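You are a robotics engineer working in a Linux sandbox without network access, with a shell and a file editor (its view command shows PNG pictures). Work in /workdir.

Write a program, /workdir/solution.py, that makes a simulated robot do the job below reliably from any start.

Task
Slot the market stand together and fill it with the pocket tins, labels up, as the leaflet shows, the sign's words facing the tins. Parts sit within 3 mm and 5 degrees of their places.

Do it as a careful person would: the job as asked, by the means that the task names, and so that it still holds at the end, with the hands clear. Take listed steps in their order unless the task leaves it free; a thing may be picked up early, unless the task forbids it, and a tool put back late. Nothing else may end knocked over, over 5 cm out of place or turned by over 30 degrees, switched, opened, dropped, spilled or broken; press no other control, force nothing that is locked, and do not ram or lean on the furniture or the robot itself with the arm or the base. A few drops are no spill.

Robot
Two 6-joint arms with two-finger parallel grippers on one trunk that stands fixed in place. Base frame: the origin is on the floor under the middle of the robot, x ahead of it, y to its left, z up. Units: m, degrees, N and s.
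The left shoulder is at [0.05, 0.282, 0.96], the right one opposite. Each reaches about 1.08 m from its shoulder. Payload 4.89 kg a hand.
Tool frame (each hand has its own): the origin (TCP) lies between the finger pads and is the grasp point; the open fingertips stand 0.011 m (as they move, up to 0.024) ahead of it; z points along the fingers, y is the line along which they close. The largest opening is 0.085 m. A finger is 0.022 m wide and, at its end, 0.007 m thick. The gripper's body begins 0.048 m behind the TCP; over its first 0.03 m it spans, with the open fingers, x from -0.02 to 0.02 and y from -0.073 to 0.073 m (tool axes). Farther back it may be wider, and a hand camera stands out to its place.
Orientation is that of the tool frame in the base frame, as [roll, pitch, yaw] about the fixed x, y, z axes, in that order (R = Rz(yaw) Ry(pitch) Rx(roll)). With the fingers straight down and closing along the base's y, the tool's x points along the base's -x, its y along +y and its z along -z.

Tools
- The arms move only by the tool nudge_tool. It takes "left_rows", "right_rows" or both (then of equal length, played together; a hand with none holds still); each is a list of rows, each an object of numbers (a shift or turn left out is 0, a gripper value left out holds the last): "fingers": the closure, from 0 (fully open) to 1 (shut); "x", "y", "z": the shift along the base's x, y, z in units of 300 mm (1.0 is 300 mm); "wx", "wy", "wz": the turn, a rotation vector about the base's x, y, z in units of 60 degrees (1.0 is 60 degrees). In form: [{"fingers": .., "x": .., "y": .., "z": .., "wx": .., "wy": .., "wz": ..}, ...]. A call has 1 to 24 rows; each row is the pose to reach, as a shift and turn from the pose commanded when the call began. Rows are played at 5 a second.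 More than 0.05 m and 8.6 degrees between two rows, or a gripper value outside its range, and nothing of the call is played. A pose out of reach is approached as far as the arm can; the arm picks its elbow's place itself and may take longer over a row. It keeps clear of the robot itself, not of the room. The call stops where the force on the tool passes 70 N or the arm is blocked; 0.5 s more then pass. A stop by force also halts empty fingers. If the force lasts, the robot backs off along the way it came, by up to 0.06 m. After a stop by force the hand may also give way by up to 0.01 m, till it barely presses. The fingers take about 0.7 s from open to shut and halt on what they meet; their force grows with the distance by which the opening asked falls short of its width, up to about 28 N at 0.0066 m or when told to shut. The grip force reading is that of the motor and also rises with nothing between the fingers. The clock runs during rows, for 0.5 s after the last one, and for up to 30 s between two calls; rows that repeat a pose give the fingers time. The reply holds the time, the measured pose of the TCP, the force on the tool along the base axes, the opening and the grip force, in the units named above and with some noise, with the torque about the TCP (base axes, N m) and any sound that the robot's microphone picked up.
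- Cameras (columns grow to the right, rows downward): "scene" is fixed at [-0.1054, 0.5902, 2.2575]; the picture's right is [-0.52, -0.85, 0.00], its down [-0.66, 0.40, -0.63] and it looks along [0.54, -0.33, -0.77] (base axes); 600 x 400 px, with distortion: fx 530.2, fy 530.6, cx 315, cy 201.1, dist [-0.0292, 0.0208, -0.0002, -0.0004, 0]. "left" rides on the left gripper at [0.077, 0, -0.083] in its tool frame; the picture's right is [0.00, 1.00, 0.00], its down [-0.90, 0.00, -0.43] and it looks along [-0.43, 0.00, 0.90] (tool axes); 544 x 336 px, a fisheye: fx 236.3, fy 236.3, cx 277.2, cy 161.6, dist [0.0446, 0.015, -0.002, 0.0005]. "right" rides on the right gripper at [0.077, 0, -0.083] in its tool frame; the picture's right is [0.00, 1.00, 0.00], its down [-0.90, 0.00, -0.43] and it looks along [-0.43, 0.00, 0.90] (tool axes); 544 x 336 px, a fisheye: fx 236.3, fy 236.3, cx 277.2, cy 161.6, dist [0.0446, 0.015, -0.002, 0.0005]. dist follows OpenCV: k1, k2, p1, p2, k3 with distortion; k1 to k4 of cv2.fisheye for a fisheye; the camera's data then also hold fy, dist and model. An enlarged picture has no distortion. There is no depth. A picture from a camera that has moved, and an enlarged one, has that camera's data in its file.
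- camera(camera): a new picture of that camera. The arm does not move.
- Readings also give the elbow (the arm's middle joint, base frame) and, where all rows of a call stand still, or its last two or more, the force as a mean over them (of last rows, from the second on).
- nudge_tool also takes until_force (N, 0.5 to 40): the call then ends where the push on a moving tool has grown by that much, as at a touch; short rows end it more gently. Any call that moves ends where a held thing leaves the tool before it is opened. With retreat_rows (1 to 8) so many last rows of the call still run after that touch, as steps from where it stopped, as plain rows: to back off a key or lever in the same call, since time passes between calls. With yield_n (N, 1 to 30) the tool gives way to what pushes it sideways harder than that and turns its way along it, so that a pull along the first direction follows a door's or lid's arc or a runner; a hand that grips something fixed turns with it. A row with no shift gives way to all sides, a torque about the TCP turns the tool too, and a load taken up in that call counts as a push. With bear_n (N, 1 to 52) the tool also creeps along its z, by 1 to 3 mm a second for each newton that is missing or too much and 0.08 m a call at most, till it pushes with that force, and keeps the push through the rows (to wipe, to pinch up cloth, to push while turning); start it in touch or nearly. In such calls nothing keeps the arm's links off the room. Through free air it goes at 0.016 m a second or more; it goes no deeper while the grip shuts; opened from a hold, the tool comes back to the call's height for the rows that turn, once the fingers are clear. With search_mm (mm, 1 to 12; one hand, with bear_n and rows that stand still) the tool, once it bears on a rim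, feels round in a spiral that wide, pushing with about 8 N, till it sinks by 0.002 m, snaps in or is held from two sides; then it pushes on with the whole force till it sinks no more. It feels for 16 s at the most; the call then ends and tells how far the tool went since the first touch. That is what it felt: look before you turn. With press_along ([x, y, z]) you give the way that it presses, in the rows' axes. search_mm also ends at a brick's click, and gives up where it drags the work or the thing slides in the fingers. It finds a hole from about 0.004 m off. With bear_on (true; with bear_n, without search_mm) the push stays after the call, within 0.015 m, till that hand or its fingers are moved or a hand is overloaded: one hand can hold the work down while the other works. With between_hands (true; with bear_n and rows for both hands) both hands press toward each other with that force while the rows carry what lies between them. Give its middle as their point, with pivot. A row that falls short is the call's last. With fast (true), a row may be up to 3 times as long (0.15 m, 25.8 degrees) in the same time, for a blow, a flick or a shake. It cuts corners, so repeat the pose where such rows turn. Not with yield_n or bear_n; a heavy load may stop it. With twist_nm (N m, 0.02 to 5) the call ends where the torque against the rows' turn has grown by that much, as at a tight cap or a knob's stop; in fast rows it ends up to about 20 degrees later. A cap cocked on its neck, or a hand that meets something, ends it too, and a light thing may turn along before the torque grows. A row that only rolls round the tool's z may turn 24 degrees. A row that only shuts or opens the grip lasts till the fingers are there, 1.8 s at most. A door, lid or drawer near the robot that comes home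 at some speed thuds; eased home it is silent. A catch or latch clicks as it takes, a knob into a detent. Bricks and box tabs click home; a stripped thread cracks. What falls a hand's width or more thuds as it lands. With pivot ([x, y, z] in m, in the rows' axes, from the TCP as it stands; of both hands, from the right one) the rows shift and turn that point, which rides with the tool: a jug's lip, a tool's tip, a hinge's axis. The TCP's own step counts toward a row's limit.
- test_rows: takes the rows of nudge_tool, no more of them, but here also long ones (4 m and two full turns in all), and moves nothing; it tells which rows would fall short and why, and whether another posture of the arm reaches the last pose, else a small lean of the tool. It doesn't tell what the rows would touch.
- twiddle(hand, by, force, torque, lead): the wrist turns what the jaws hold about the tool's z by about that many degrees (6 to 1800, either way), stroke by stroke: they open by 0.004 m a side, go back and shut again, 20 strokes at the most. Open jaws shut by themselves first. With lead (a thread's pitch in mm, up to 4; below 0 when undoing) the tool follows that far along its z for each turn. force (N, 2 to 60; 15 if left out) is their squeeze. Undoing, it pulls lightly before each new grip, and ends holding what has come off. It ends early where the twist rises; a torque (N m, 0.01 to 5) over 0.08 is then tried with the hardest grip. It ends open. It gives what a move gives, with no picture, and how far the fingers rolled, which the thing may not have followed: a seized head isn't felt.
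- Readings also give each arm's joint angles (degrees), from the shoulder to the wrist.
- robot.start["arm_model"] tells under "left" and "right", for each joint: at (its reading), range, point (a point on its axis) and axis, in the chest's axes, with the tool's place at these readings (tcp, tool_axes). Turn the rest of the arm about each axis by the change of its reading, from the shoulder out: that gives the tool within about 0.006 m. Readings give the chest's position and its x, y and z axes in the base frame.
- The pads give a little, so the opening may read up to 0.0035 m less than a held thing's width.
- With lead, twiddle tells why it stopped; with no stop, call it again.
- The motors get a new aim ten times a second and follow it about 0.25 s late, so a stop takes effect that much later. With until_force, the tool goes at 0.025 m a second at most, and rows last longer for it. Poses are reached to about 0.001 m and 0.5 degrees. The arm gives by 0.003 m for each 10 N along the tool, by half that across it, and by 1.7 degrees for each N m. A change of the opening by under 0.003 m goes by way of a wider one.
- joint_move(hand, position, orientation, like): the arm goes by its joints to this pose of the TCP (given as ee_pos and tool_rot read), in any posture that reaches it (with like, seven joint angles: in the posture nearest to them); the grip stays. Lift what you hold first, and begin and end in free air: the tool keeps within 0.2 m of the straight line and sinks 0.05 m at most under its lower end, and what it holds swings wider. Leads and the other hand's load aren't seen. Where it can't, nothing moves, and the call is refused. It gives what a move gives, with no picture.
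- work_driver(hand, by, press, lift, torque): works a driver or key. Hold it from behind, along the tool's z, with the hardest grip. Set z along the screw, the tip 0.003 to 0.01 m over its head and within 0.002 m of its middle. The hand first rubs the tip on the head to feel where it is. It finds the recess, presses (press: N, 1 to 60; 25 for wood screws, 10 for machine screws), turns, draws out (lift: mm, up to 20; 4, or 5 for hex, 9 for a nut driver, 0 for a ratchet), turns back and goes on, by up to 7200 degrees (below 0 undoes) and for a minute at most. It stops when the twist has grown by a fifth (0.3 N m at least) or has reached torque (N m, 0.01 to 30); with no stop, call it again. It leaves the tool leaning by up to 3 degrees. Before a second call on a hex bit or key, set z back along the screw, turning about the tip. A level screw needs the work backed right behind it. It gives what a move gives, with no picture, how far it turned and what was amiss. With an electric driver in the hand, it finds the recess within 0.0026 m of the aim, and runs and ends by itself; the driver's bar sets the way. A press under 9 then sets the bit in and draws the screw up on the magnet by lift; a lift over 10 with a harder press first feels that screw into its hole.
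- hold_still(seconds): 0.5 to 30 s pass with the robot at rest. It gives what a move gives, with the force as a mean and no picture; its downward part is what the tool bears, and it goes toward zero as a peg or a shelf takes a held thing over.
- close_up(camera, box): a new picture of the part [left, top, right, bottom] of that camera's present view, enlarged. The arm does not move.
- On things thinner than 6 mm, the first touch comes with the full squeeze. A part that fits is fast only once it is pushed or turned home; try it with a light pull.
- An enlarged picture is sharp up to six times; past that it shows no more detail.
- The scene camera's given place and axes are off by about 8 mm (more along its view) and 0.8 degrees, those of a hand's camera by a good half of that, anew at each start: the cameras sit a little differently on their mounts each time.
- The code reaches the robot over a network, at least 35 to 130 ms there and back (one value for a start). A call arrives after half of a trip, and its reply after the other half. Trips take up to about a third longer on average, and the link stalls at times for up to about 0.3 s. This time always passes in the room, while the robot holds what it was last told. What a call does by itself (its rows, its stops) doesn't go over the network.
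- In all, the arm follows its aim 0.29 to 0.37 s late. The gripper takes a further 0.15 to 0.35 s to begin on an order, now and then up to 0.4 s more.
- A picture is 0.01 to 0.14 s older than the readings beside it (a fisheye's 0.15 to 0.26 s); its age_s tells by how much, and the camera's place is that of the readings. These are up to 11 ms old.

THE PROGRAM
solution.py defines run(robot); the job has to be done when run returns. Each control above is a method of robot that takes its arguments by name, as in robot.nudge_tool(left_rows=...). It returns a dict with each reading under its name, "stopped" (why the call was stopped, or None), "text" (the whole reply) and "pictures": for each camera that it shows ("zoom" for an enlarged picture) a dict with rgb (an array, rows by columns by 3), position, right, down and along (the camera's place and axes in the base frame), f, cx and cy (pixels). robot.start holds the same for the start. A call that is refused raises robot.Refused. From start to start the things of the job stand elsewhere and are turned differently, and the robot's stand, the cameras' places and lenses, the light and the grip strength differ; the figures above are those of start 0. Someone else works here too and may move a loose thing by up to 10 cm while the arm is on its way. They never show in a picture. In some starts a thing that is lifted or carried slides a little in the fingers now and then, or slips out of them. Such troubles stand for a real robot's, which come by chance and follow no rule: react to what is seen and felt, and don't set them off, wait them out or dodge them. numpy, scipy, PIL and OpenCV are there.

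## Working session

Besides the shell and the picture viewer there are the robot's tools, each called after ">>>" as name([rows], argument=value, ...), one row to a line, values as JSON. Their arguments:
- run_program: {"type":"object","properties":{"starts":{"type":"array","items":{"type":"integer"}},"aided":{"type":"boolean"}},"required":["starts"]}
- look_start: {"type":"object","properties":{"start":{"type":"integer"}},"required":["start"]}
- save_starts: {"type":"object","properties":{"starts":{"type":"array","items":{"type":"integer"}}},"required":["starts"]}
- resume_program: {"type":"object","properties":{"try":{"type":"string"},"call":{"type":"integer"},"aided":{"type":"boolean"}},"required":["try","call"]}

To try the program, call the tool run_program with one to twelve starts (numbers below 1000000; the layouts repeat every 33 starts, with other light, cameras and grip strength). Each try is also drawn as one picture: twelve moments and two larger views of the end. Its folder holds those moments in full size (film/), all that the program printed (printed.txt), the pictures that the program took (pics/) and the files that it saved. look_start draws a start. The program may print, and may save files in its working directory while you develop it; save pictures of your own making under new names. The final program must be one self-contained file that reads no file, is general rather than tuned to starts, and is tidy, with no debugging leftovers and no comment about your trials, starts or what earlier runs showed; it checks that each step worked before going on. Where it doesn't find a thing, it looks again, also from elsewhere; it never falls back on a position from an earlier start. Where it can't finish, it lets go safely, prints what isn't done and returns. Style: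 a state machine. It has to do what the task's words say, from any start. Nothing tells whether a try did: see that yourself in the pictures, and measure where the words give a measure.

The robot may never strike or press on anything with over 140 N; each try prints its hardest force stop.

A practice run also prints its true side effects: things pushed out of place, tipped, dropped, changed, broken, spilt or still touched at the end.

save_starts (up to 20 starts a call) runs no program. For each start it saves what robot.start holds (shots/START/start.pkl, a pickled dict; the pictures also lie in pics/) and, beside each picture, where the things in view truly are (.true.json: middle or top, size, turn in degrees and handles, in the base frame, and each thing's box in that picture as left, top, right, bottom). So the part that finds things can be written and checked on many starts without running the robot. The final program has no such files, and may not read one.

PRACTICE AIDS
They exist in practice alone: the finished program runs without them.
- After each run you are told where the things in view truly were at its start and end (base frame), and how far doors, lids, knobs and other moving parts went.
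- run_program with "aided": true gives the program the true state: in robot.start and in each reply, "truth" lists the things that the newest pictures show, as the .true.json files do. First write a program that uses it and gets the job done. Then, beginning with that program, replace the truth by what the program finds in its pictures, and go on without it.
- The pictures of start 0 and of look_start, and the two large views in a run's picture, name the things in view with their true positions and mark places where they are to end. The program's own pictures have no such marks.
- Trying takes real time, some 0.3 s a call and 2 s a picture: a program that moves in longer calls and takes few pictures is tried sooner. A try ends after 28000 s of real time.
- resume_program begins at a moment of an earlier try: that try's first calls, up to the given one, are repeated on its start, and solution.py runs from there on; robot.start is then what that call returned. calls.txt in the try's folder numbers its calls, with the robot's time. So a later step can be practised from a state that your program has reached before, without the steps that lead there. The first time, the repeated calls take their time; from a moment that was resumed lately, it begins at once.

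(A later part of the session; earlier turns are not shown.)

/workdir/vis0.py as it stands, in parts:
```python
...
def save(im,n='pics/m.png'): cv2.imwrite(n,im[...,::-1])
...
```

```bash
cd /workdir && sed -n 300,440p src/f_job.py
```

```text
        arm, thing = self.arm, self.thing
        facing = wrap(heading_of(thing.pose @ self.grip) - arm.bearing(thing.middle))
        swing = facing - np.copysign(45, facing)
        small = thing.shape is TIN
        view = self.view(arm, thing.middle, swing, 10, 0.19 if small else 0.28, 0.08 if small else 0.14)
        fit = view and self.desk.refind(thing, view)
        log("inspect", fit and (ps(fit.pose), round(fit.support, 2), fit.count))  #dev
        if not fit or not fit.good() or (small and not could_be(thing.colour, fit.pose, view)):
            return self.lose_track()
        thing.pose = faced(fit.pose, view, self.desk.solids(thing)) if thing.shape is SIGN else fit.pose
        self.sighting = view
        if self.place.holds(thing.pose):
            self.place.fill(thing)
            return State.CHOOSE
        self.desk.check_neighbours(thing, view)
        _, tool = self.plan(arm, thing)
        if tool is None:
            return State.CHOOSE
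        self.grip = inverse(thing.pose) @ tool
        return State.APPROACH

    def approach(self):
        """Bring the open hand close, and see that the thing is still there."""
        arm, thing = self.arm, self.thing
        waiting = back(thing.pose @ self.grip, standoff(thing.shape, self.grip))
        if not self.travel(arm, waiting, open_width(thing.shape, self.grip)):
            thing.failed.append(thing.pose @ self.grip)
            return State.CHOOSE
        view = arm.look(thing.outline(0.01))
        sigma, reach = ((3, 3, 3, 3, 3, 3), 5 * MM) if thing.astray else ((3, 3, 3, 1, 1, 2), 2 * MM)
        if thing.shape is TIN:
            sigma, reach = (3, 3, 3, 6, 6, 0), 2 * MM
        solids = self.desk.solids(thing)
        fit = fit_pose(thing.shape, thing.pose, [self.sighting, view], sigma, reach, solids)
        log("approach", ps(fit.pose), np.round(fit.shares, 2) * 100, fit.count, ps(self.grip))  #dev
        if not fit.good():
            close_only = fit_pose(thing.shape, fit.pose, [view], np.array(sigma) / 3, 1.5 * MM, solids)
            if not close_only.good(0.7):
                return self.lose_track()
        thing.pose = fit.pose
        return State.GRASP

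    def grasps_it(self):
        return abs(self.arm.opening - self.thing.shape.width(self.grip)) < 3.5 * MM

    def close_on(self, arm, pose, grip):
        """Feel the way to a grip on the thing at this pose, and shut; gives the grip that the hand then has, if any."""
        shape, pad_offset = self.thing.shape, arm.pad_offset or 0
        tool = pose @ grip @ shift(y=-pad_offset)
        arm.settle(back(tool, 0.03))
        stopped = arm.feel(tool, 6, 0.004)
        log("grasp", stopped, ps(inverse(tool) @ arm.pose), arm.force)  #dev
        miss = gap_between(arm.pose, tool)[0]
        if not stopped and miss > SETTLED:
            arm.settle(tool)
        if not stopped or miss < 3 * MM:
            arm.set_fingers(0)
            log("closed", arm.opening * 1e3, arm.read("grip_force"), arm.force)  #dev
            if abs(arm.opening - shape.width(grip)) < 3.5 * MM:
                return centred(shape, inverse(pose) @ arm.pose, pad_offset)
        self.withdraw(arm, grip, PLAY[shape])
        return None

    def withdraw(self, arm, grip, play):
        self.holding &= arm is not self.arm
        arm.set_fingers(self.thing.shape.width(grip) + play)
        arm.follow([back(arm.target, standoff(self.thing.shape, grip))], length=0.015)

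    def grasp(self):
        """Shut the hand on the thing, and lift it."""
        arm, thing = self.arm, self.thing
        grip = self.close_on(arm, thing.pose, self.grip)
        if grip is None:
            thing.failed.append(thing.pose @ self.grip)
            return self.lose_track()
        self.grip, self.origin, self.holding, self.looks = grip, arm.pose @ inverse(grip), True, 0
        arm.follow([shift(z=LIFT) @ arm.target], length=0.008)
        if thing.shape in (SIDE, SIGN):  # so high that, should it slip, it drops clear and is not dragged along
            self.travel(arm, shift(z=standoff(thing.shape, grip) - LIFT) @ arm.target)
        log("lifted", arm.opening * 1e3, arm.force)  #dev
        return State.CARRY

    # Passing a thing that had fallen over to the other hand.

    def refit_swivel(self):
        """Find how far the thing has swivelled between the pads; gives the angle."""
        arm, thing = self.arm, self.thing
        thing.pose = arm.pose @ inverse(self.grip)
        view, tip = arm.look(thing.outline(0.03)), shift(z=fingertip(arm.opening) - 4 * MM)
        guesses = [arm.pose @ tip @ turn("y", swivel) @ inverse(self.grip @ tip) for swivel in range(-60, 61, 3)]
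        fit = max((fit_pose(thing.shape, guess, [view], (2, 2, 2, 2, 2, 2), 3 * MM) for guess in guesses),
                  key=lambda fit: fit.merit)
        log("swivel", ps(inverse(thing.pose) @ fit.pose), "%.2f" % fit.support, fit.count)  #dev
        if thing.shape.round or not fit.good(0.65):
            return 0
        angle = gap_between(fit.pose, thing.pose)[1]
        thing.pose, self.grip = fit.pose, inverse(fit.pose) @ arm.pose
        return angle

    def offer(self):
        """Hold the thing out where the other hand can take it."""
        giver, taker = self.arm, self.other(self.arm)
        for attempt in range(3):
            if not self.grasps_it():
                return State.RECOVER
            if self.refit_swivel() < 3 and attempt:
                return State.TAKE_OVER
            options = meetings(giver, taker, self.place, self.grip, self.fixed())
            untried = itertools.islice(options, 8 * (self.looks - 1), 60)
            reached = (take for _, pose, take in untried if self.travel(giver, pose @ self.grip))
            self.take = next(reached, None)
            log("offer", self.take is not None and (ps(giver.pose), ps(self.take)))  #dev
            if self.take is None:
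                break
        return self.put_back()

    def take_over(self):
        """Take the thing with the other hand; the first lets go only once that grip is felt."""
        giver, taker, thing, held = self.arm, self.other(self.arm), self.thing, self.grip
        waiting = back(thing.pose @ self.take, standoff(thing.shape, self.take))
        if not self.travel(taker, waiting, open_width(thing.shape, self.take)):
            return self.put_back()
        view = taker.look(thing.outline(0.01))
        fit = fit_pose(thing.shape, thing.pose, [view], (2, 2, 2, 1, 1, 1), 3.5 * MM, giver.solids[:1])
        log("take over", ps(inverse(thing.pose) @ fit.pose), "%.2f" % fit.support, fit.count)  #dev
        grip = self.close_on(taker, fit.pose if fit.good() else thing.pose, self.take)
        if grip is None:
            return State.CARRY
        self.arm, self.grip, self.origin, self.looks = taker, grip, thing.first_pose, 0
        self.withdraw(giver, held, PLAY[thing.shape])
        thing.pose = taker.pose @ inverse(grip)
        return State.CARRY

    # Putting it in its place.

    def over_place(self, height, aside=(0, 0)):
        """The tool's pose that holds the thing this high over its place."""
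        return self.place.home() @ self.seat_pose @ shift(*aside, height) @ self.grip

    def put_back(self):
        """Give up on this grasp: the thing is to be set down where it was taken."""
```

```bash
cd /workdir && cat src/e_plan.py
```

```text
# ---------------------------------------------------------------- choosing a grasp

LIFT = 0.04
HOVER = 0.022  # how high over its place's mouth a thing is brought
PLAY = {SIDE: 0.018, SHELF: 0.012, SIGN: 0.02, TIN: 0.016}  # how much wider than the thing the hand opens
RELEASE_PLAY = 0.007
LEAN_COST = 2.0
LEANS = {SIDE: (0,), SHELF: (0, 2, 4, 6), SIGN: (0, 2, 4, 6, 7, 8, 9, 10, 12, 14), TIN: (0,)}


def back(tool, distance):
    return tool @ shift(z=-distance)


def standoff(shape, grip):
    """How far the hand has to draw back along its fingers to be clear of the thing."""
    x, _, z = carry(inverse(grip), shape.skin).T
    return max(0.05, 0.04 - z[np.abs(x) < 0.022].min())


def open_width(shape, grip):
    return min(shape.width(grip) + PLAY[shape], FULL_OPENING)


def pinch(x, heading, tilt, width, height):
    """A grip from above on something that lies flat, with the fingertips' lowest corner at a height (all in mm)."""
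    z = height + 11 * np.sin(np.radians(abs(tilt)))
    return shift(x * MM, 0, z * MM) @ hand_pose(heading, tilt) @ shift(z=-fingertip(width * MM))


def fallen_options(shape):
    """Ways to pick up a thing that has fallen over, from which it has to be passed to the other hand."""
    for heading, tilt, face in itertools.product((0, 180), (0, -12, 12, -25, 25), (1, -1)):
        cost, over = 0.3 * abs(tilt), turn("x", -90 * face)
        if shape is SIDE:
            yield cost, shift(0, -face * 4.5 * MM, 38.5 * MM) @ over @ pinch(-13, heading, tilt, 77, 1.2)
        elif shape is SIGN:
            for x in (0, -20, 20, -40, 40):
                yield cost + 0.1 * abs(x), shift(0, -face * 3 * MM, 31 * MM) @ over @ pinch(x, heading, tilt, 62, 1)
        elif shape is SHELF and face > 0 and heading == 0:
            for x in (-30, 30, -15, 15, 0):
                yield cost, shift(z=11 * MM) @ turn("x", 180) @ pinch(x, 0, tilt, 52, 1.5)
        elif shape is TIN and face > 0:
            yield cost, shift(0, -20 * MM, 9.5 * MM) @ over @ pinch(0, heading, tilt, 19, 14)
            if heading == 0:
                yield cost, shift(z=19 * MM) @ turn("x", 180) @ pinch(0, 0, tilt, 40, 6)


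def grip_options(shape):
    """Ways to hold a thing: what each costs, and the tool's pose in the thing's frame."""
    tip = fingertip(np.ptp(shape.spans[1]))
    for heading, tilt in itertools.product((0, 180), range(-65, 66, 5)):
        hand, sine, cosine = hand_pose(heading, tilt), abs(np.sin(np.radians(tilt))), np.cos(np.radians(tilt))
        if shape is TIN and heading == 0 and abs(tilt) <= 45:
            edge = np.clip(0.2 * tilt, -6, 6) * MM
            for cost, height in ((0, 7 * MM), (3, 11 * MM)):
                height += (11 * MM - abs(edge)) * sine
                yield cost + 0.1 * abs(tilt - 10), shift(z=height) @ hand @ shift(-edge, 0, -tip)
        elif shape is SIDE and abs(tilt) <= 45:
            for x, z in itertools.product((25, 45), (58, 64, 70, 82)):
                yield 0.1 * abs(tilt - 15) + 0.25 * (z - 58) + 0.5 * (x - 25), shift(x * MM, 0, z * MM) @ hand
        elif shape is SHELF and heading == 0 and abs(tilt) <= 55:
            for x in (0, -15, 15, -30, 30):
                yield 0.1 * (abs(tilt) + abs(x)), shift(x * MM, 0, tip * cosine + 11 * MM * sine - 4 * MM) @ hand
                if abs(tilt) <= 25:  # for a shelf that has no room under it
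                    yield 8 + 0.1 * (abs(tilt) + abs(x)), pinch(x, 0, tilt, 52, 1.5)
        elif shape is SIGN:
            for x, z in itertools.product(range(-100, 101, 20), (30, 38, 46, 52, 58)):
                yield 0.06 * (abs(tilt) + abs(x)) + 0.2 * (z - 30), shift(x * MM, 0, z * MM) @ hand


@functools.lru_cache(maxsize=None)
def grips(shape, options=grip_options):
    """The grips in which only the pads touch the thing, cheapest first."""
    clear = [(cost, grip) for cost, grip in options(shape) if clearance(
        carry(grip, bare_hand(min(shape.width(grip) + 0.012, FULL_OPENING))), [Solid(shape.boxes)]) > 3 * MM]
    return sorted(clear, key=lambda option: option[0])


def centred(shape, grip, pad_offset):
    """A grip once the fingers have shut: they centre the thing, and close along one of its axes."""
    if shape.round and shape.closing_axis(grip) != 2:
        grip = turn("z", -heading_of(grip)) @ grip
    axis = shape.closing_axis(grip)
    line, closing = np.eye(3)[axis], grip[:3, 1] * np.sign(grip[axis, 1])
    position = grip[:3, 3] + line * (shape.spans[axis].mean() - grip[axis, 3])
    return placed(twist(np.r_[0, 0, 0, np.cross(closing, line)]) @ grip, position) @ shift(y=-pad_offset)


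def find_in_hand(shape, grip, views, solids, pads_known):
    """The fit of a held thing, which may have slid or swivelled between the pads; the holder's view comes first."""
    tool, sigma = views[0].tool, (3, 0.5, 3, 0.3, 4, 0.3)
    tools = [tool @ shift(y=y * MM) for y in ((0,) if pads_known else range(-3, 4))]
    fit = best_fit(shape, [at @ inverse(grip) for at in tools], views, sigma, 1.2 * MM, solids)
    if fit.support > 0.78:
        return fit
    drop, fits = 0.01 + 0.3 * np.ptp(shape.skin[:, 2]), []
    for at, swivels in itertools.product(tools[1::2] or tools, np.arange(-32.5, 33, 2.5).reshape(9, 3)):
        turns = [at @ turn("y", swivel) @ inverse(grip) for swivel in swivels]
        for guess in scan(shape, turns, views[-1:], (-0.01, -drop), (0.01, 0.008), 1.5 * MM, 2, fit.pose[:3, [0, 2]].T):
            guess = fit_pose(shape, guess, views[-1:], sigma, 2.5 * MM, solids).pose
            fits.append(fit_pose(shape, guess, views, sigma, 1.2 * MM, solids))
    other = max(fits, key=lambda fit: fit.merit, default=fit)
    return other if other.support > fit.support + 0.1 and other.count > fit.count else fit


def leaning(place, lean):
    """A place's pose, tipped toward the robot about the line at which the thing enters."""
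    home = place.home()
    pivot = home[:3, 3] + (place.depth - 5 * MM if place.shape is SIGN else 5 * MM) * UP
    return shift(*pivot) @ turn("y", -lean) @ shift(*-pivot) @ home


def strain(arm, poses, opening, solids, margin=0.8 * MM):
    """What it costs the arm to pass these poses, the first being the one at work; infinite if it can't."""
    if any(arm.posture(pose, 150)[0] < SPARE_REACH + 2 * MM for pose in poses):
        return np.inf
    rooms = []
    for pose in poses:
        rooms.append(arm.room(pose, bare_hand(opening), solids))
        if rooms[-1][1] < margin:
            return np.inf
    spares, frees = np.array(rooms).T
    twisted = abs(wrap(heading_of(poses[0]) - arm.bearing(poses[0][:3, 3])))
    tight = max(0, 0.006 - frees[1:].min()) + max(0, 0.8 * MM - frees[0])
    return 120 * max(0, 0.04 - spares.min()) + 1500 * tight + 30 * (0.03 - frees[-1]) + 0.01 * twisted


def best_pick(arm, thing, grip, solids):
    """The cost and the tool's pose of the best way to take a thing with this grip."""
    options, clear = [], standoff(thing.shape, grip)
    for spin in SPINS[thing.shape]:
        tool = thing.pose @ turn("z", spin) @ grip
        poses = [tool, back(tool, 0.008), back(tool, 0.025), back(tool, clear), shift(z=LIFT) @ tool]
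        gaps = [gap_between(tool, failed) for failed in thing.failed]
        repeats = sum(distance < 0.015 and angle < 20 for distance, angle in gaps)
        options.append((8 * repeats + strain(arm, poses, open_width(thing.shape, grip), solids), tool))
    return min(options, key=lambda option: option[0])


def best_put(arm, place, grip, solids, margin=0.8 * MM):
    """The cost and the thing's pose of the best way to fill a place with this grip."""
    best, clear = (np.inf, place.home()), standoff(place.shape, grip)
    for lean, spin in itertools.product(LEANS[place.shape], SPINS[place.shape]):
        if LEAN_COST * lean < best[0]:
            seat = leaning(place, lean) @ turn("z", spin)
            tool = seat @ grip
            poses = [tool, back(tool, 0.008), seat @ shift(z=place.depth + HOVER) @ grip, back(tool, clear)]
            cost = LEAN_COST * lean + strain(arm, poses, place.shape.width(grip) + RELEASE_PLAY, solids, margin)
            best = min(best, (cost, seat), key=lambda option: option[0])
    return best


def plan_grasp(arm, thing, place, solids, limit=np.inf):
    """The cost and the tool's pose of the best grasp for bringing a thing to a place, if any costs under the limit."""
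    best = None
    for cost, grip in grips(thing.shape):
        if cost < limit:
            more, tool = best_pick(arm, thing, grip, solids)
            cost += more
        if cost < limit:
            cost += best_put(arm, place, grip, solids)[0]
        if cost < limit:
            limit, best = cost, tool
    return limit, best


def takes(taker, place, held, solids):
    """The grips, with their costs, that keep clear of the hand that holds the thing and can put it in its place."""
    shape = place.shape
    hand = [Solid(hand_boxes(open_width(shape, held)), back(held, way)) for way in (0, 0.025)]
    for cost, grip in grips(shape):
        bulk = bare_hand(open_width(shape, grip))
        free = [take for take in (turn("z", spin) @ grip for spin in SPINS[shape])
                if all(clearance(carry(back(take, way), bulk), hand) > 6 * MM for way in (0, 0.025, 0.05))]
        more = best_put(taker, place, grip, solids)[0] if free else np.inf
        yield from ((cost + more, take) for take in free[::max(1, len(free) // 2)] if more < np.inf)


def meetings(giver, taker, place, held, solids):
    """Ways to pass a thing to the hand that will place it, best first: cost, the thing's pose and the taker's grip."""
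    shape, options = place.shape, []
    choice = [(cost, take, back(take, standoff(shape, take)))
              for cost, take in itertools.islice(takes(taker, place, held, solids), 10)]
    leans = [(0, 0), *itertools.product(range(0, 360, 30), (25, 50, 75, 95))]
    for lean, roll, x, z in itertools.product(leans, range(0, 360, 30), (0.72, 0.6), (0.2, 0.28)):
        tool = inverse(giver.desk) @ placed(hand_pose(*lean) @ turn("z", roll), (x, 0, giver.desk[2, 3] + z))
        pose = tool @ inverse(held)
        for cost, take, waiting in choice if giver.posture(tool, 150)[0] > 0.02 else ():
            if all(taker.posture(pose @ grip, 150)[0] > 0.02 for grip in (take, waiting)):
                rising = 2 + tool[2, 2] + (pose @ take)[2, 2]
                exposed = 0.5 + z - x  # low over the desk is safest
                options.append((cost + 20 * exposed + 4 * rising, pose, take, waiting))
    for cost, pose, take, waiting in sorted(options, key=lambda option: option[0]):
        links = Solid(cubes(giver.posture(pose @ held)[1], LINK_RADIUS + 0.02))
        hand, bulk = Solid(hand_boxes(FULL_OPENING), pose @ held), bare_hand(FULL_OPENING)
        if (giver.room(pose @ held, loaded_hand(shape, held), solids)[1] > 0.025
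                and all(taker.room(pose @ grip, bulk, [*solids, links, giver.berth])[1] > 0.015
                        and clearance(taker.posture(pose @ grip)[1], [hand], 0.1) > LINK_RADIUS + 0.02
                        for grip in (take, waiting))):
            yield cost, pose, take


def plan_rescue(giver, taker, thing, place, solids):
    """The cost and the tool's pose of the best grasp on a fallen thing from which it can be passed on."""
    picks = [(cost + more, tool, grip) for cost, grip in grips(thing.shape, fallen_options)
             for more, tool in [best_pick(giver, thing, grip, solids)] if more < np.inf]
    for cost, tool, grip in sorted(picks, key=lambda pick: pick[0])[:6]:
        for more, _, _ in meetings(giver, taker, place, grip, solids):
            return cost + more, tool
    return np.inf, None


def best_push(arm, sign, end, solids):
    """The cost and the tool's pose of the best way to touch an end of the sign with the edge of the shut fingers."""
    options = []
    for inward, lean, tilt in itertools.product((1, -1), range(-45, 46, 15), (20, 0)):
        hand = turn("x", lean) @ hand_pose(90 + 90 * end * inward, inward * tilt)
        tool = sign.pose @ shift(end * 114 * MM, 0, 42 * MM) @ hand @ shift(inward * 11 * MM, 0, -fingertip(0))
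        pushed, beside = (shift(*end * way * sign.pose[:3, 0]) @ tool for way in (-0.012, 0.012))
        cost = strain(arm, [shift(z=-8 * MM) @ pushed, beside, back(beside, 0.05)], 0, solids)
        options.append((cost + 0.03 * abs(lean) - 0.1 * tilt, tool))
    return min(options, key=lambda option: option[0])


def drags(arms, shelf, place, solids):
    """Ways to pull a shelf into the open with shut fingers in a pocket: the arm, the tool's pose and the shift."""
    ways = [shelf.pose[:3, :2] @ (x, y) for x, y in itertools.product((0, -0.03, 0.03), (-0.02, 0.02, -0.04, 0.04, 0))]
    for way in sorted(filter(np.any, ways), key=np.linalg.norm):
        moved = Thing(SHELF, shift(*way) @ shelf.pose)
        if clearance(carry(shift(z=2 * MM) @ moved.pose, SHELF.skin), solids) < 0:
            continue
        if all(plan_grasp(arm, moved, place, solids)[1] is None for arm in arms):
            continue
        way = way + 0.01 * unit(way)  # the fingers first cross the pocket
        for tilt, heading, arm in itertools.product((0, 15, 30), range(0, 360, 45), arms):
            tool = shelf.pose @ pinch(0, heading, tilt, 0, POCKET_FLOOR / MM + 1)
            if strain(arm, [tool, shift(*way) @ tool, back(tool, 0.05)], 0, solids, 3 * MM) < np.inf:
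                yield arm, tool, way


def next_aim(misses, slack):
    """The sideways offset at which a thing most likely goes in, given those at which it did not."""
    cell = 0.2 * MM
    grid = np.stack(np.meshgrid(*[np.arange(-15, 16) * cell] * 2, indexing="ij"), -1)
    belief = (1 + np.sum((grid / (0.7 * MM + 0.6 * np.array(slack))) ** 2, 2)) ** -3.0
    for miss in misses:
        belief *= 1 - 0.8 * np.exp(-np.sum(((grid - miss) / slack) ** 4, 2))
    spread = np.hypot(0.6 * np.array(slack), 0.3 * MM) / cell
    chance = cv2.GaussianBlur(belief, (0, 0), spread[1], sigmaY=spread[0], borderType=cv2.BORDER_CONSTANT)
    return grid[np.unravel_index(chance.argmax(), chance.shape)]
```

```bash
cd /workdir && grep -n -A7 "def resting\|def heading_of\|def tilt_of\|def placed\|def hand_pose" src/a_geometry.py | grep -v '^--' | cut -d- -f2- | cut -c1-140; grep -n "POCKET_FLOOR\|DESK_Z\|MAT_Z" src/a_geometry.py | head -5; cat resume.py | head -20; python3 - <<'EOF'
from PIL import Image
import glob
ims=[Image.open(sorted(glob.glob('/workdir/runs/043_start%d/pics/*_zoom.png'%s))[k]).convert('RGB').rotate(180) for s,k in ((550,-1),(555,-1),(552,-1),(558,-1),(558,-2))]
g=sorted(glob.glob('/workdir/runs/043_start553/pics/*_zoom.png')); ims.append(Image.open(g[-8]).convert('RGB').rotate(180))
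w,h=ims[0].size; c=Image.new('RGB',(3*440,2*440))
for i,m in enumerate(ims): c.paste(m.resize((440,440*m.height//m.width)),(i%3*440,i//3*440))
c.save('/workdir/pics/m.png')
EOF
```

```text
74:def placed(pose, position):
    """The same orientation at another position."""
    result = pose.copy()
    result[:3, 3] = position
    return result


def rotation_between(start, end):
90:def heading_of(pose):
    """The turn about the vertical, read from the y axis."""
    return np.degrees(np.arctan2(-pose[0, 1], pose[1, 1]))


95:def tilt_of(pose):
    return np.degrees(np.arccos(np.clip(pose[2, 2], -1, 1)))


def wrap(degrees):
    return (degrees + 180) % 360 - 180


103:def hand_pose(heading, tilt):
    """Fingers down, leaning by tilt toward the heading; the camera trails behind."""
    return turn("yz", [180 - tilt, heading])


# ---------------------------------------------------------------- models of the things

def boxes_mm(*boxes):
197:    def resting(self, pose, height):
        """This orientation, with the thing's middle over the origin and its lowest point at a height."""
        points = self.skin @ pose[:3, :3].T
        return placed(pose, [*-(pose[:3, :3] @ self.middle)[:2], height - points[:, 2].min()])


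def plinth_shape():
    samples = rectangle(-118, 118, -118, 118, 0) + rectangle(-114, -100, -110, 110, 0)
27:DESK_Z = -22 * MM
28:MAT_Z = -13 * MM
34:POCKET_FLOOR = 5.5 * MM
255:LEAFLET, EASEL = leaflet_shape(), shift(z=DESK_Z + 3 * MM) @ turn("y", 29)
RESUME=b'eJzdfHd4VNcRrxoGRO/FYETvQgU12hWmCNNZmgQIsZJWrITQ6t5dAaJKoEKvoogiehNIQkJ00JKZxI5jO7Gd4jhOdRKXOHHsJE4vb87cs7t3VbCc770/8sT3Lat755z5zW/mzDlnzr3K84tv4ePjk5JptttVn3h/+j7Tlqz6Fql+C4bnq/5b1IBhLKHZkm0OtcXc+AD6xayttavPJaoth1n1NpO1tWqrIrW1aBO4RW0zzCols8xrLWpb/pppSXOo7eJbis4s5tT0rNVq+y1qh2F8xe6wZWdbUtWOejOHZYND7RQ/nfp2pK+1JNnHBYWGhAZHBopOkiyWpGwbXVoeEhw1dmz4qKCQ4LCY8OhRQaHBIVEREYm6lMNmy0zSbA6SC42KCY4ZFRQWERxCQqHRwSFSJs2mpVi4o1DRS4j4cLVfazFnBXkEoiJGBY0OCZbqIl0dCD2amiNk6G6IqxvxPUzKrNbSs5PWp6c6rOPEzeiIcMN1qYAA6BczbOlZjiBz1upMi7BwdLQAHhoTHC47jg4LjhI2hASTvZGRwQJVZIzbIEtmsm094w0LCYkUbcaGRwpiwiNDoxIDtfTVVi/+oiNjYrjnmEiGHh0xdqxLzEDgaMFgNDM4lhSGRocIjbqYh6JwtjuMP93K6tEYIoUEbnJXqLsXA5GCO7c7QsJdIvV4DImOMd6QKsKiiUn9cj0qw6IE9sgo2e2ooPBIcSE0LFJA5vBiA8PcNLm5HBsSoVsVFh4mmgSHhoWO1RkPYi32IHNmpm19kDnIkaNlBZmTbTmOIIfVEiQ4HGoP2hhkSxNxGKIHR9hY5i/FarE7gsgV6Y50W5ZuuB46IToBMZEuIfMGtmF5qBu9LhaaOEo2c92RF0LcoUg3EhPVzvHP+bgGk9olLjYhjX/i28iRKYNC7ZqodhsWp3z41tzxb0Rci1PefqNsx68GV8Upn0com393yGqJb+dq4YoPtXui2mNYXGza5tfp54242Bgf/omLTczjL5b4QFcb9pLaM1HtRUoelIqfk3E+8idO+bmPbNDB1cATPmrvRPV5avWRFHa+V/jC/QWfFMYpb158J3Bi9iVLfHu3Glc0qX0S1b7D4pwFG38RV9l1k0eVs0S/YlDliS/1hTjlzg+iixJmflHvto6knxt7fCfXbWO0qUGJav9hcU/7vy4ZCZ+tf3Grj110U95afjtc/MTFzj+n33q6ILY+axyJ6oBEdSDZ/2rFi/jqp6/HKe99mLlnytH8OOWLVws/s6VPtcS3FbnVMMTVQYnqYGryiW5LnHL/pF/O4Olt6MrSSTciN3bUKfMe7uqQRHUogU/L1b0TG6OHCl1xubONu5HOx7BEdTip+W64borzVelY5wd6U0t8R3cLg0NHJKojqVmZ8OIL9+Ocb7p889mwL+DAiuG6b+rlB3VUojqaWpXU96irH6Myg0uD45Tt44a/knvlTv37OpgxcbETeuk+7ey+7+XUkEQ1lMJ8vKQjdv5TXbHHqS9KAmKT9krvJriEY/RbRu50r4YlquFkzrufvvaPbncccc43nDO2vXZ4HA24zycHLX/a2xIfLMOg+alGHZuoRhDUBAnsaZZrXAl3e6cdNTJRjRpmGBgjIt//pM+U0XHKpy4+A92NRBpSoxPVGPL4OEL9mU89Cpy99daWRHW8odMGgnR/ArWX0g0FLZb4VvRfdnoKWUk6J25RJ+Xw0iDZbLeoSkpWztrs3OCkFJtmCV6bk+lIN2uaOTcwSbOk2LLsDi0nxRGoxupigVmp+l118iyfQvXFFGqWakmxB1qyxJdAdUq8r+hZncpJMtPsSM8KVacVqdNNalyxOsOkvjRslu8s/0J1puww1ZGbTe1mxfuRfFq0OnvXzmJ1jkmdO2yWP/c1QZ03d+7cmf+hH/6Y5eNQ5yfvsk6JH0x34Rgc7LAxEm5ApZLQA+7hIR8sw5MK3H8BCvHGAriPlYq6wEoQTCZ1oUNdlMyLsBxaI2nq4qaMt6eYM81aoLrEOpcUiUCzzsE94FwdjqcUdanoLt6kJhSpy0zqciaTQt+irrDqDUT2wENQg0eCh/bAUkVNFC1WmtSkInWVSTXrq7j0rDVqsqFFj9yJsAcPQyk8UNQU0SLVpFqK1DSTuppbWM1Zq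arV0ALyg/ptgMv4EPcrarpokWFS1xSpmSZ1LTvAlpZmtzjULNmGJxzIX4I7sGYw5oNTtYlG2SZVLVI1k2qXy8ssu+rYouYM0yPHFd7rrLFWdvt6K/lyg0nNlb7caJ0r/DGAhGfMx8c97XgcLyjCK5OWLsddyhY8CLcT8A48wGpF3SRUbjapWxzqVt0ZPIjVba7u80T3+SZ1u+x+h979CyQ5ekofvIEXIkcoenDjLSWpJe7vtQBPLidrCkTXhSa1yKEWJ7Mtqbb1WepOV8+7RM+7Teoe2fNevedBJBgMB+Ec3g/FK3hTwcdwHavx8JzkWAVvYl7MwJmbhOP3if73m9QDDvWgDt2caaPV9yGXgsNCwRGTWiIVHNUViEg19IMPt2bAYwcciQenUS9ZcExoOG5STzjU0mSO/zSVJo61u/R8KgZJygb1VFysupCzoH4lVz0dF5sa7rmSlque8bRiItLtDrXMhfOswHnOpJ4XOAMK1Qs6zggRUwVQhvugHA/gUbhiGEiw38DLKnAaSVIvCtyXTOplh3pFZ2Yt5YNM9SrvSdLS7VZLrkW9pnO2WqycrtP8GzXr5au/L8uJby2jLsmevtGilrtQ3hAob5rUCoHSr1CttOppIj1arRJp4pZJraY0YW2YIGo4QYjZKchPj5T5vvr/6m2BtNak3nGod5N5y2VOX6vec+m8L3Q+MKkPmZlZAUXqI52bag6SPXPwKj5pjafI/nw4QWOvaN08ETEXsA7KxsH+KIr3UXgPzhM5+bgTryptseYFPJUF1/C60g7u4BEoh8N4FM8oq7AqcSIexgo8Ds4JucugVoO7eFhZBCei1o9uK5S40rkVj48OyfXBCnD2TgqBx1g5kcaSzzN/aHCoj4W1T0xqnUN1uvySk+VQn7rs/ZqwF0wquu39um5vjWBmI422Y3gfHgwHZ/bgDfBoph6n8cEpeHPVJoEQ8jAPd8P5aXAXbitYBFVLhuETdGKVAruHrA9LCZ2s5JBQNZyCk3AogWyi4OK4ma/AabyDd/FmGu5cpvRctgILkrjTdjNa4O04Houx8MQEx/rDfrjjoaNpg78hDH7ZpL7iUL+pu1cE3qsuc78lzH3NpL7uNvcN3dw7ov2dhXOwCo5Z4Qg4s3pPnELeuijMpemlrlVU6jYBbRvswrqOcLkz1CpQkQzX20Ex1pG1g2bDPageAA/hEDkJa2xb8CFc30aBsh2cc7RYm0qEwI7F80Z2mUQXT8O1ydRfEVFDvXbFslGdO+FlMjiV6CkgYw93hNrmWPxtYfF3TOqbDvUtmfQs9jXq2y6TvytM/p5J/b7b5B/oJl8Qo71oLlTirU3sL3+K2MdRcBMfQZE7trI74r7uFtyH5V73iZRiQ1M3oCtwovNcGhYXVjURnQQ5eiBcgkeQtxqvNSOE3xH2/dCkvutQf5Ssr6DMmenJmtlhSVXfo5lNTwrJoeqPRVL4iUn9qWvtsFn9WYPU8PNkq75I8VV/IXp+36T+skj9lUn9NfedbU5NkrPmB3Nzkq0+1lZF6oeiGvPRFvVjUY2xtjVMWr+xtt+ifuJdefmtofLyu3qVl7HBEY1VXsL+i8pLaL3Ky2hX2WAsf0Y3VnwRW90o3s1G61vchrUXd+lFLxyE/k+UXqLZnNCQENYQHR4a8V+XXqK+tPQiSIxgh+lS0dFNlF5C9drCWEn1V6m9RAVHN1l7IYSR0cFRntqL4CYsmuMiJFTcEBY2VnuJlCWjsJgIrr2EuktUX634EiGLLyGNF19Gu6omzSzAeGotDYovXpWXT42Vl9/HxS4L4iTRoPLyWaL6uai8vLm54M6PX25e5eUPieofG6+8FMmNd73Ky58S1S+GxTndO/V3XTv1j/UvjVde/pyo/oVaVYvt4ILfxim19fbejVZe/pqo/o3scVVe3Bt215XGKy9/f3bl5R9fVnn5Z6L6r//rlZd/J6r/+WqVF82HknWi5kufov7yRsS1+NxJhN3Vw29OXf7lwr98p7H6i+bHTf256VeowmgB3K6FrlJWXppbi9Ge48YtubHzumyjvK4XYuKcv31GRUZrxW1b64pd/nZeahAkjdVltEBfse1/VmlGayNEYsfrLm2iOqO1ZRDtGETseJdrF4yq7/4XZUDErnJdSch0jR4XQ/VqNFp77ruDbuCPfN661yP+/TjnG6sm74qa9QoN0O8d7TmiNNQSP8bVrvmJSevIfXfScSc/lZGYbhxY3qlK68wtuuiuclVQvrRso3XlZt1Es0Stu25Lg/qN21mJWg8Wcd9ppISj9fQWaSBbr4qj9SL5LVpv+syxKnKlpz1Pv9JiT+tD/5u0vqJL3oZqL4gbvOYb6uNdM0nHMpVWpfvxEp6kJZ2xaqL1E62mFWlB3F1/+nRoA+gz2bpY1hPEv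m3moI5Tu4uyiDZQyg9i+cH0WaQN4e9DxR1XcUSQOQEfRszs2h1LFW2YbDWcJUdwq5H8fZS4YyyQwBmsNA1fQduuB4o2WrYLZtkx3C6Ev4eKO64yiQhAuJQWHT6WNiX7FS1MNgtn0bHcLIK/R4o7WQZ1UbSY3W/G7UMwX9GiZLtolo3hduP4+3hxx7FFmyD49qqYaBPFLemcSdI5CjeK9Thnsts5okzQHupCoHRET9oewpFxvnOgoB0W03bh/kK8CJfhFBZgjaK9KNFM4c6msmumCdd4lqbadIPyOKl8Bsu/5FE+0628v4+nvNLbU14h5Q9p77/vOby1BJzaLKl4Nnc0hxXPZcWuaos2z6B3vtS7gMVNHr0LvfR6FV/MYYtDRsD1KcbKi7ZI6l3MHS1hvUvdBnMVRos3KE6Qipex/HKP4hVebBtUQAnefS4JTsxeXL8ooyVK5Su5syRWvooHQoPSjGbmDOtdndGS+aJ3gUZL4Yv1azRaqsEKi7QijRWvllYEFGpWtxX/dclGS5dWZXDna9iqTDelXL7R1tLvxgqOliUuuIs4mo2nnDfG9D5bt+7VHKurcqNlS+Aq961J4H6Fml3cqG6qOKM5JKYcbreOMa1npl0FGm2D7DqXRTa6OKF9rbbJzUql8G1dJygYt1L34bb16Xh11dbp4JyFx7AI97YVPm/ph0U0qKrxIN5Q4EkAEVi2dEAyEVU2Bo51IKrE3nZaWCacg8I26eBclbrFgiegkhJQINZ2HIn3Norde8h83D0GHq/Ooo3/8Ay8uVBXasWr67dOglLaOvs884fGmbZZmr6F7drKpm9j0121Gi1Pmp7PItuNpu9wmy4KGW06mvAh4cxrD84+UIu74Zws3CwfD7tgp7mxys0VqMEHNA/otRui4gKewdJZ4S8q69cOgLNYsZxGRmwWXPSFxy2Io2V+IUTLjrClinVF+zayGHQQymlvf20Gj2QfOL8abmO5vVmlG61AMlDI5hUxA8XMgKt8o+2UDOxikd1GBva4GagV/Z1Nx50DIR8ezVegjoy5jifMWCgo2AzHh2PekAA8Dc6lRNMeqMJbeF9QcBhvdsR8ws4MnPCzh8DpVQvB2cIxdnYa5NuVUXGWODiI+RqZuisSds1aA9fslC/a4f42g7nHaIqo63BmhtClRMP20Xh1ExK/zSFgryRgH1u3nwk4wAS4ijnaQUnAIRY5bCTgiJuAM9Tfpulz4ALZwZYcwR14plvbFVM8dZrL3eEIXmqP+yk4scR1n9gxtHMJz97aAWqhWlWaMoLA907AJ3AVyizNqeloJdLSo2zGMbb0OFv6nvXX1g8MK4XYJVl9cYevldLwCdmolBud5Cn4FH8/TZ85yRaiyYcT6VSLfY12hgXK6HPB8HztrK9YMJ3jOVrsIrMzaVlp1c6LPvWMtsiaTpPIBW51Uba6xK0ucyshY7easy3aFfo9gz/Os/RVIc2Kaea3aNcMGfy69Fc547xh9NdNt79EaTl2+sIESTvxf5ZWZLfa4uGXwNkS8nPgAJzqkjtxqlgApEPhnHEUfgYhxdi4gNL+VRXz5qXBk/Wwk0K71L44hlIaBQGN+NplnXLhyVRy1hm8jWcS0ia6vUJhUBo0ACt6QxU8+XIfVkh3VLJpVezDWzx/CH5TbJm2HE2rpgtzmbrsTDNtQGr4dyGQZk7PtKRqt33FWrqWHahv74Ub7Nodvn5XEGb1ydC9ck965T575YG4l+H2BfNvT1+dpT1k4UdCOMPoi8fSF08YcJ3RF063L0TZG8+FdoeLuBvPEaFpfnbciwUmSpLOMDiE23OJnktzFHjcdXRHKFA3ELUlW/r5QCWJKHgyg/LuHtzFbef0xmJTa6hZqsR1oYRwlVLkZSxSoqB2HfV+AkvmU+MnI3BHfMf5tLoKJWcdxxp8zJ7cgrvmJA5eA3uakzqeSmd8jW0DdgYKZ2SwBzKY9wyd7K8z2W5WvyFZfZlZfaUeq3rUWzLTtG+y9KsNaP2WpPU1Vv26kdY33LTeom6IvOpVWDGEqVnSgiaFPZGwT/C6FE8PhR1wL2iAsgx3plnxLN6GneAMgqNwXwkWQkovCti68QO4cUrbvq2yIM+sQNl6PD0hgZbFB5RgCzym31ZEgHOA7yq8nbPYDM5crINzofhIz4P5pOwMOWLfKntzSP22JPU7bNmbTOpbTZD6tjep35Wkfo9J/b43qRk6lT9oQOU7ksofssJ3jVT+yE3lQ0IXjrV4ieaZS8RUlbKpJR7e2AYeCSrxwPzNXaMDQ8RJzEWsgYp5cFIcZ/TC42PxMgvR3D6KMspd2Rqv9F9CgVka3BOcgViFJ+PhOHFUosDdxXC51Qg8HwzOmbQAeJIAu3FnXwXvUCa5gBWu2SUfbuK5KCyzNYvU9ySpP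2Ybf8Kk/rQJUn/mTerPJam/YFLfb5TUXzYg9VeS1F+zwg+MpH7oJvUeoeuM1bAfCqKYlZVwF++sCMfzgtTIjhlY7Y83uhBZeHJuNhbAA6LVGUBb0ZNwk6WUBJOSpbfFo7n+8GTGgHByx4VpJHObcvVj2uxSct4Rmop1WNcanM/jfVq074fTkBeuWMkhhyhB6JS288FCyhBQ0ixGP5KMfswG/oYZ/aQJRn/rzejvJKOfMqO/rzf2xemZIz1L+4xlP2/A7B8ks39kxX8yMvuFr3E9Ohz3oHPRclps0QRV1hJOdsJHnWMV2IHnfOAGnkaazsDZDus24s6YDnBHCaHoLtWFtAHgzBpIq9IqpQMcT8PCHh2AdmsnsHjE4FhawO6iubDQ0I/S2i1Fd05hBS3/dmzFe9R+5IIJFP9V5LuS5vD6Z8nrX9i8vzKvf3PzysWPFHOmJSs1J9Os/V2wZmT6H95M/1My/S9m+t/1Yldn+D8NGPbx0xn29RMQ/PwMDPv7eU1Z16Cqb0BbfQlQ0UNrH9KKeNOwuiUewrMTKLqclGCPw4ENHXAvRdU8lwgtKR7TsuAo7R7FISaeT+4VMGIDHBbxeWFjUj9aFOz06sgjosC+TNp4ltJIEd4ZhpVwEc7CoXDY3Rx6A/x0eluwbc/5CXpb+rnpFYWUTPM6oteiaa386rHb2s+L3UA/nd02foLdtn6NsdvOrz677SW7HRhBRyO7nfy8Zq5jAT6BtHEqIDM30mx0elOW3wYFrkB5NpYsCaJU61zT1oLHFq+mzOiEvW4R2kFe98XbJkqW5JcTcBSPDWoXCdVKTB+rLx56jsa409CNUUQcsGKlL1F7SqXGAUsm4OlIWlscbQ63nSW3XdiyrsxtNw+3YkefYlubpllyte71qe3hTW1PSW0vprZ3o9Q+34DaPpLavgzgBSO1/fyMSVftFr41kWiqVAasgPMJUAolc8j0azSury/cNh8PgjMJ9g3Bx5lwgMktWOcRGwm7fKbR6kxE/YROgcTVOSjeDM5sPDJkHpbSkveEV18KlLulFEq8ZeG4YzgrhzraK9bl4k48QKOkGQwHSYb7s4EDmOGBboYzGrA6yJvVwZLVIczq0EZZHdaA1eGS1RGsdKSR1VFuVu+KgL3Rmiadmq00o1Qp22yxUD2+WzeajXbB+WC8PZL+pw3p0PnP046O7KbdeQxWKC6hc3C9y3rXkqmcNvQH22JdC1pM4cPZdHN73wAs8e5Lwe1uMYUWrLexKH0j6+7ZFy9iQWQYFDeH1NGS1GC2bwyTGuIhtUGODfUmNUySGs6kjm2U1IgGpEZKUqNYabSR1Bg3qU8FqVcpy54fiWdoiU6jeT/ugesLREz2A+csKF/bDe7hI7gp1mD4ePwCPEzJ8A4X3eo8gsRrJZbjQbyp5+r8bSMiJ8MOFZxdoAbu433xCNFBrw6VbVJG7AyPw17aH+zSIZRG4A04OZgyeFFz6B0n6R3Plk5geid66G2QZCd506tIemOZ3smN0vtiA3qnSHqnstJpRnqnu+kVO2B8tIbWR8dz9LjLG//cPLi0cjwF6J0kfOCv0fRFMRQ1fNTcBe1Fwh01xS3wgFLoHSxNIF5Ffr47Ce7OpAxRA86um7E20DdQxCvcdndjlFGgtvM4lQtEVUouVMJh3N1zDqXwZvAZJ/mcwaa9xHzOfEYOmOXN52zJ5xzmc26jfM5rwOd8yecCVmoy8rnQK7PSEK8Zgufxhr7sqsPSuWNowVkdJzLqHdsGON9CrLpGz1tnfXESjeENtLJ1CcSGJ8f0wAei3Q1ipAS2z2lBKwUnnIjE23iU/j3EI8Z+vOQUkrkMO3v70y6lSllKMXqAFhFlovTYDFYXSVYXs4FLmNWlz4jSeG9WEySry5jV5X6NFQloSbHCTwgnNqB3paQ3ibWvMtJr9kqxeBoeIE0teFcOZCzD2xszYOdqBW/COctU2I7X4pTeS2hddYi2sjThVEJN98EUu8WrickKLMZzw2ldqlfo4KRPh8Wwm8K5LRSGYRHNStVwj7ptBxe7wmmsIa/M75geMGj1eBr3wk2TXfuvajzeWdlGU935ZlTekiW7KWxfKrNr8Wt8s5DmzexqyayVmU2vF686oRkNCF0jCc1khWuNhGa5CeWSrag4l5NtegF6MRzOxsKFG+IpZ1b44I7xmD9zDEWmfREZf3jqDPFUXlggDed9jngF903BW71p88qE7MX7I1dMh6IsMbuF4CNlKFSKRyzhzKpWs+GuX4gyoWc3mrIKoDBLWREDtWZZ6Yd7lGF3iNUbbR6aFaw2SWc2W6cynVoTdNq96XRIOnOYznWNDv/1DejcIOnMZYUbjXRuctNZJdDlte5koU2RyImtB9JUVAi32ixTVq6eGtInR+TGQTSKd2Plp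Mli3VkxxC2xePEKKG1Lm1NikgZ05xRiYxdcUbaYiJhC3E+ZhNagrn4UPOaRAWe3pLVYR9PWBWrdbeILuHMAbSWONYfJzZLJLWzYVmZy2zPm/jxmUz8WT0vfoB+L5/uJW9v9uGrItauFtsz0VG0HB2eBZLyQGS/yc1V1k23iVL/Yz8PyTsnyLgazW7LsR//8i7U9bp73U+ORUNydlpr78Z5YU+Xi9SGhrWgRYJhAxkEt7lxHi4CztEgySCiGG7uNv5QrjXVjVKQ01Yu2V9K4j5HvZxoP+LkOaJPNKWu0gwZDD0lDD7P4EWM4lXjNJl41UUPB07uWeTSrl886Ow1Kp7Fs6l0UNRQ8abyVi/OWDDgvpnRjedVTOvWuitI8nW+nbf0+vErmfnlYHZV8HGMDjzMfJ5gPUd3ItK3XSg10nJR0nGLp037uY+MzbjL42PgOFm7eYINHYn1nyxixjVZ1T3AHbYhhe3jsUPLEHtozl0nVZ7mzc6z6vNsV1vTVVu2CQfdFqfsSi1/26L7i1j1Q6N6/AfOnBojJRBlJhF1vuWwu7lJWhWYBTRl4M4w0X5War3FX11lzudDM6UcfDDfkYLjJg6GC049xCFRKOFXcxy0Jx1cfAtUMaSdBeokg0fRUEAS3NKt4pcTwi4Kn8IF81UGcWEyDu7QyeIIltBObgGfnEV3Hs2C7J8S1Ggn8NiutZeB3OAkYg/auhHaPpe4bg/bB/xdB+1DS8IgNfMw0PGEajMFaJ2lwstRTT8B8zU3CcOEdWpdhBZ7FokAsBGcoVMP+WXCGssZ2pRWl80qsM9vEplcDqRa5w6+z2m+wWmOcvizVvsJS3/SofdVrjMBBqJoB5ZHEc56yEcu3biPzS/G0OGa6GrBoUVceI9+SKl/jzl5nlW/Ui9Rvy0j9Dkfqmw0i9S0J6G3u47veyfp7blB7BbnuByDglqh2H4eL2RMD4arx0QjIo9/KObv2EQnbI+U5PXXfVp7Rh0GX0kgn2vel7T9g3O+w7T9sEOzvSut+xFLvGYP9x27bKnzqHa8YT04MByNkz6muI6fS9E/R7nUEYzxe8RyfkA0XMW9cEpzFA17HNO4TGK8Dlm14IMI/JUZtRoj/RBr/UzbrZ2z8zxuE+C+k8e+z1C89sfYrt+kDhOmPY6B8WYJDvDAB+zZv9Y0ZTCkR9m+0hcL+eaIcqf1a6vuAe/qQ9X3UILY/lvp+w1KfePT91ktfR1r438JzcCaLdudY1m5625xWeERZnZqAF7rhVY30/U7q+5R7+j3r+6xeYH8uA/sPHNh/dAd2hohhryD4k8T1Bff2Z2MQ/MWN7IFP/YMh46GP8TQHq2Pgig9cxvsiDryPj4xHQ16nPvvgzCgoWUsJssR4zGQ4Pap3MLSVNpAFWECN7M0IiL9Kwv7GJv6dCftHg4D4pyTiXyz1b4+D/uOmgR9xrJzdCm/OniRMgr14aELCC2TFIYW2ofvgER7Bw4M4Knz8daW+/lxfF69qaP7+9aMiwF9X2oKlnvN3K23p71Lan5R2C2+zvhVegGsKv/1Vlt3FF08oWyE/aTnULLOTulZSXWvuKJDVtfH3Doq2/npQtPMXQdHev+mg6CBhdeTeOvkbgqKzG5g4HPA62PI6s/I6kFojdqOl05PootPr+MtzsuV1ZgWFaVg5AG7jTiz1OiPzHH95H2uNXmzeiI87OZoRDV0kU13Ztm7MVHf/+tHQQzLQk6V6eRzT220/L5lubsWj/eFIS7gPztl4usVkCuE8PKbMjV8wNTmCI+F5qbAPd9WXFb7QIBL6SYVBLNXfo3CAW+EQobCQJv97a+fQiFNWwtHutBCoJeZOK3C8h9jar4EdIhwGSp2DuLfBrHNIvXAYKsNhGIfDcE847K4fDiMktpHc2yhjOIx2o7ss0O1d95z7cZETSpc1rYZOB6d5q7IMK6BsnLI5InTZUjw1WaFprtNq2DNsuuI7JmO++wGTjnCuR3yXieBch6eX94T7LcXTk8fnjIfj4tRunHhYFSpXKHi7x0QFqnvjWSiTbWOSl49DZ79mrYGCJTlj2JwQJie0QQSESaPDWWqsxyERbpPFYmTmsowReCaY54cr8HB8/zZYKZ5XW5yORxzwBA+J3b4WKVVGcWfRrDKmQQyMkyrHs9QEj8qJXtlgYuJsvLYYt3N1PKNvnw39xRPWq5Ja0/7tHNybpGiTpDqFO4pldZPruf9F6f4p7P6p/vXXPtMkmOncR5y/1yp9hr9rlT6FR8EC+WSoWKbPjoJdk1fhZVqcQUnPgCXtR4uaQMRKePhSWz/c08T6/CUJeSarm8WQZ/vXX7LMkaDmstQ8YyTO/x+MxAXSaBObs5CNXtQgEhdLo5ew1FJPWMR7p4ar/t1CBrYS74TC9l7JkykblxAu2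jZBVR+KkIqJolyiJUidy7i35axzRYNQTJQ6V7JUkkfnKrfOYSL61+AxLO6HB4Sz70EF3MLdOYHi7xlA2Urar12dBPoAMEutydxfCmtNrReRFhmRaRyRq5+RkKwSXTr3lmEMgzVufI1U/gx1PU/FDndQUqXNVvH4xV6lQWPhz1DVa92DiM2neakSjyvG+qGxOOhV+quFIqihnHCJ1ghFzYiKTMnVWrYui7myNYiKbMmBylKax0N2NwNij4ZXoA73rMTrw0WKwtNJWANF4+CYOL8cBWWdOtK+OY9d5JBqc7jDdax2fYPA2CDV5rLURo/aTW61vEyqbQPVvrTE30lZCo7FYMkgsU9EikA41148AlAAx15UtM1S6Rbubisr3VYvLvJkXORzXGz3xIVISl5xsUOCK+DeCo1xUfS/HxfFkqudbN0u5mp3g7jYIznYy1L7PA7a7+WgXnYbXn6+vcgWmEeL6114HUsmiOeM8RBt3Q/aLAs5XRyQSg9yd4dY6eEGUXFEKi1hqaMepce8lOKhqVCAD2h7cJASRkd41DIJt5soFJztt7WjBd1urBRHcdpxqfQEd1fKSk/qUWGRz9iaUyx27ZS/KMqe9vcUZefzs6Bn/PkBXRk3ZzluzrFUW/kXIdIcQXxYc97fVRY3HDVc8Hc9dWvPtjm0i/7iVYTNN1uFDvk4N0550L14pF/bmXHOvfqVYu2Sv3ycMdWS7bBql1le3tXLwBZRDrzCaK8K23wydIjXJMTrDLFch8jP/hpA6Y8C3xCiGQLL3AyhYRbdpf+GZ3gehOUHXLWbwiTxeLF+TUsnoiq4QU6yWR4e3ORu+KovjzQdTqWEU8VwbknGxMPS+htzTFl1Y5TVuNF5mHI2ZOq2aOvFT4bOSq24IVhoBKGPAeEdifAuI7wnEYp3qohh8Rqd/kTpfW+M+gN8DzwYnTWj2y8J6Fkyi4Cct2q3gr5+ulh76AG3+2zdum/WjpPgHnHKEWGUIZixPBviYwnxCUOsM0Bcm56ammmREJ2NQXxqgCgxCIi3kue8/fn1fxZrX2scYoZA+GxUIFEho/q6YTA4bNkS0jcag/SywbNXAydmX3wnUEC631FgKi/WXvmvIX1TQnqVIX1LQhIvr7offgtypGcFhWqveQPTT7BeN3BVqb9PKYCtEzH30sNi7Q0PMHlNuvPb4sZdd6zpB0BNYPyOxPgmY3yrSYxh2tuNYfyuB6Mrk3th/F5TGL//FTD+QGJ8hzH+sEmM4dq7jWH8kcHBjfH4XlMYf/wVMP5EYvwpY/yZxChelpdPi0lP/7wxhL/4Ek+/3xTCX4obTzwI+bmJJhD+SiL8NSP8oAmEYdqHjSH86Ev8/HFTCH/zFRB+IhH+lhH+rgmE4dqnjSH8/Zd4+bOmEH7+FRD+QSL8IyP8k0TIf3dAPm8p3fxFYxD//CVu/ktTEP8qbqAHYqtnQPybhPh3hviPpiCGaf9sDOK/vsTP/24K4n++AkSfAB2ib4CA6BfQBMRwzT+gEYgBAc92dIuAJiA+F9B8iC0lxFYMsbUOMeOh97pFf1sm0IDn7rTz33q6o4vAU6dDK9baePCc06e5L5k/9IN5e462zpJrSdXaUvudOfqrpXaH2WHR2okexQcv4RZOm7xIax8goHQQUPQ/zKWt1TrSb9aP+ORfn9t54SQe7uF24m8baJ0CPGvczgH6GrdLAD/5GmDYXHQL8DobvDM+G+rglPibS+AcqPpATUjCUnEcOBvKO0dtxVNK9yG05j8AZ7EYSpXnccf8jCTNCs6ecLEV5HGZm/YHeUtx9xS8HmkVL1TCQ9qkVeHDERlKJ7hKS+bt3bbye5F7cZ8VbgWNyQbnSNqVXMZaOKJrhqPwqDuKmnsxVDRjf9E9QF9192ADewaIxWOvANdrVzZaAqZnab0NjDwvGenDDfoaGXnBzYg4QMLKcQFYLJ9nSoMneGYr1gUuV+DyRCjH8+PHpAoT+2kDTFAylb4e69ltiN/s5eD0I1PPZOMRbtgNrs5an44Hc8WblqfECXAI7d9OgpPQB3SY1ytVWdkJHtL2ogpLchU4nzIPH9NGTzRd5b9sAFSOaN4bT/0kD0FsVn/mYQDzIJZLdovZkcRv4w00UDFIUjGY2wwxUjHUTUWBUc2zcfw/FdSGSQuHM9oRbOFItpCHlljri53EKLqUkpSUnJOeSb8nJQWKl+EDtdF0ebhJCw6Qrypkmu2OJLvFkqWNCRBbEfEMuNWWKf56uBYiRifHz9p0u512IqEBIteEBchnxVNtOckOGsXhfHlsgNy1ZNpsa+xaRIDYn/AFqznTYdciA/QUEPx/AG8uWuU='
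```

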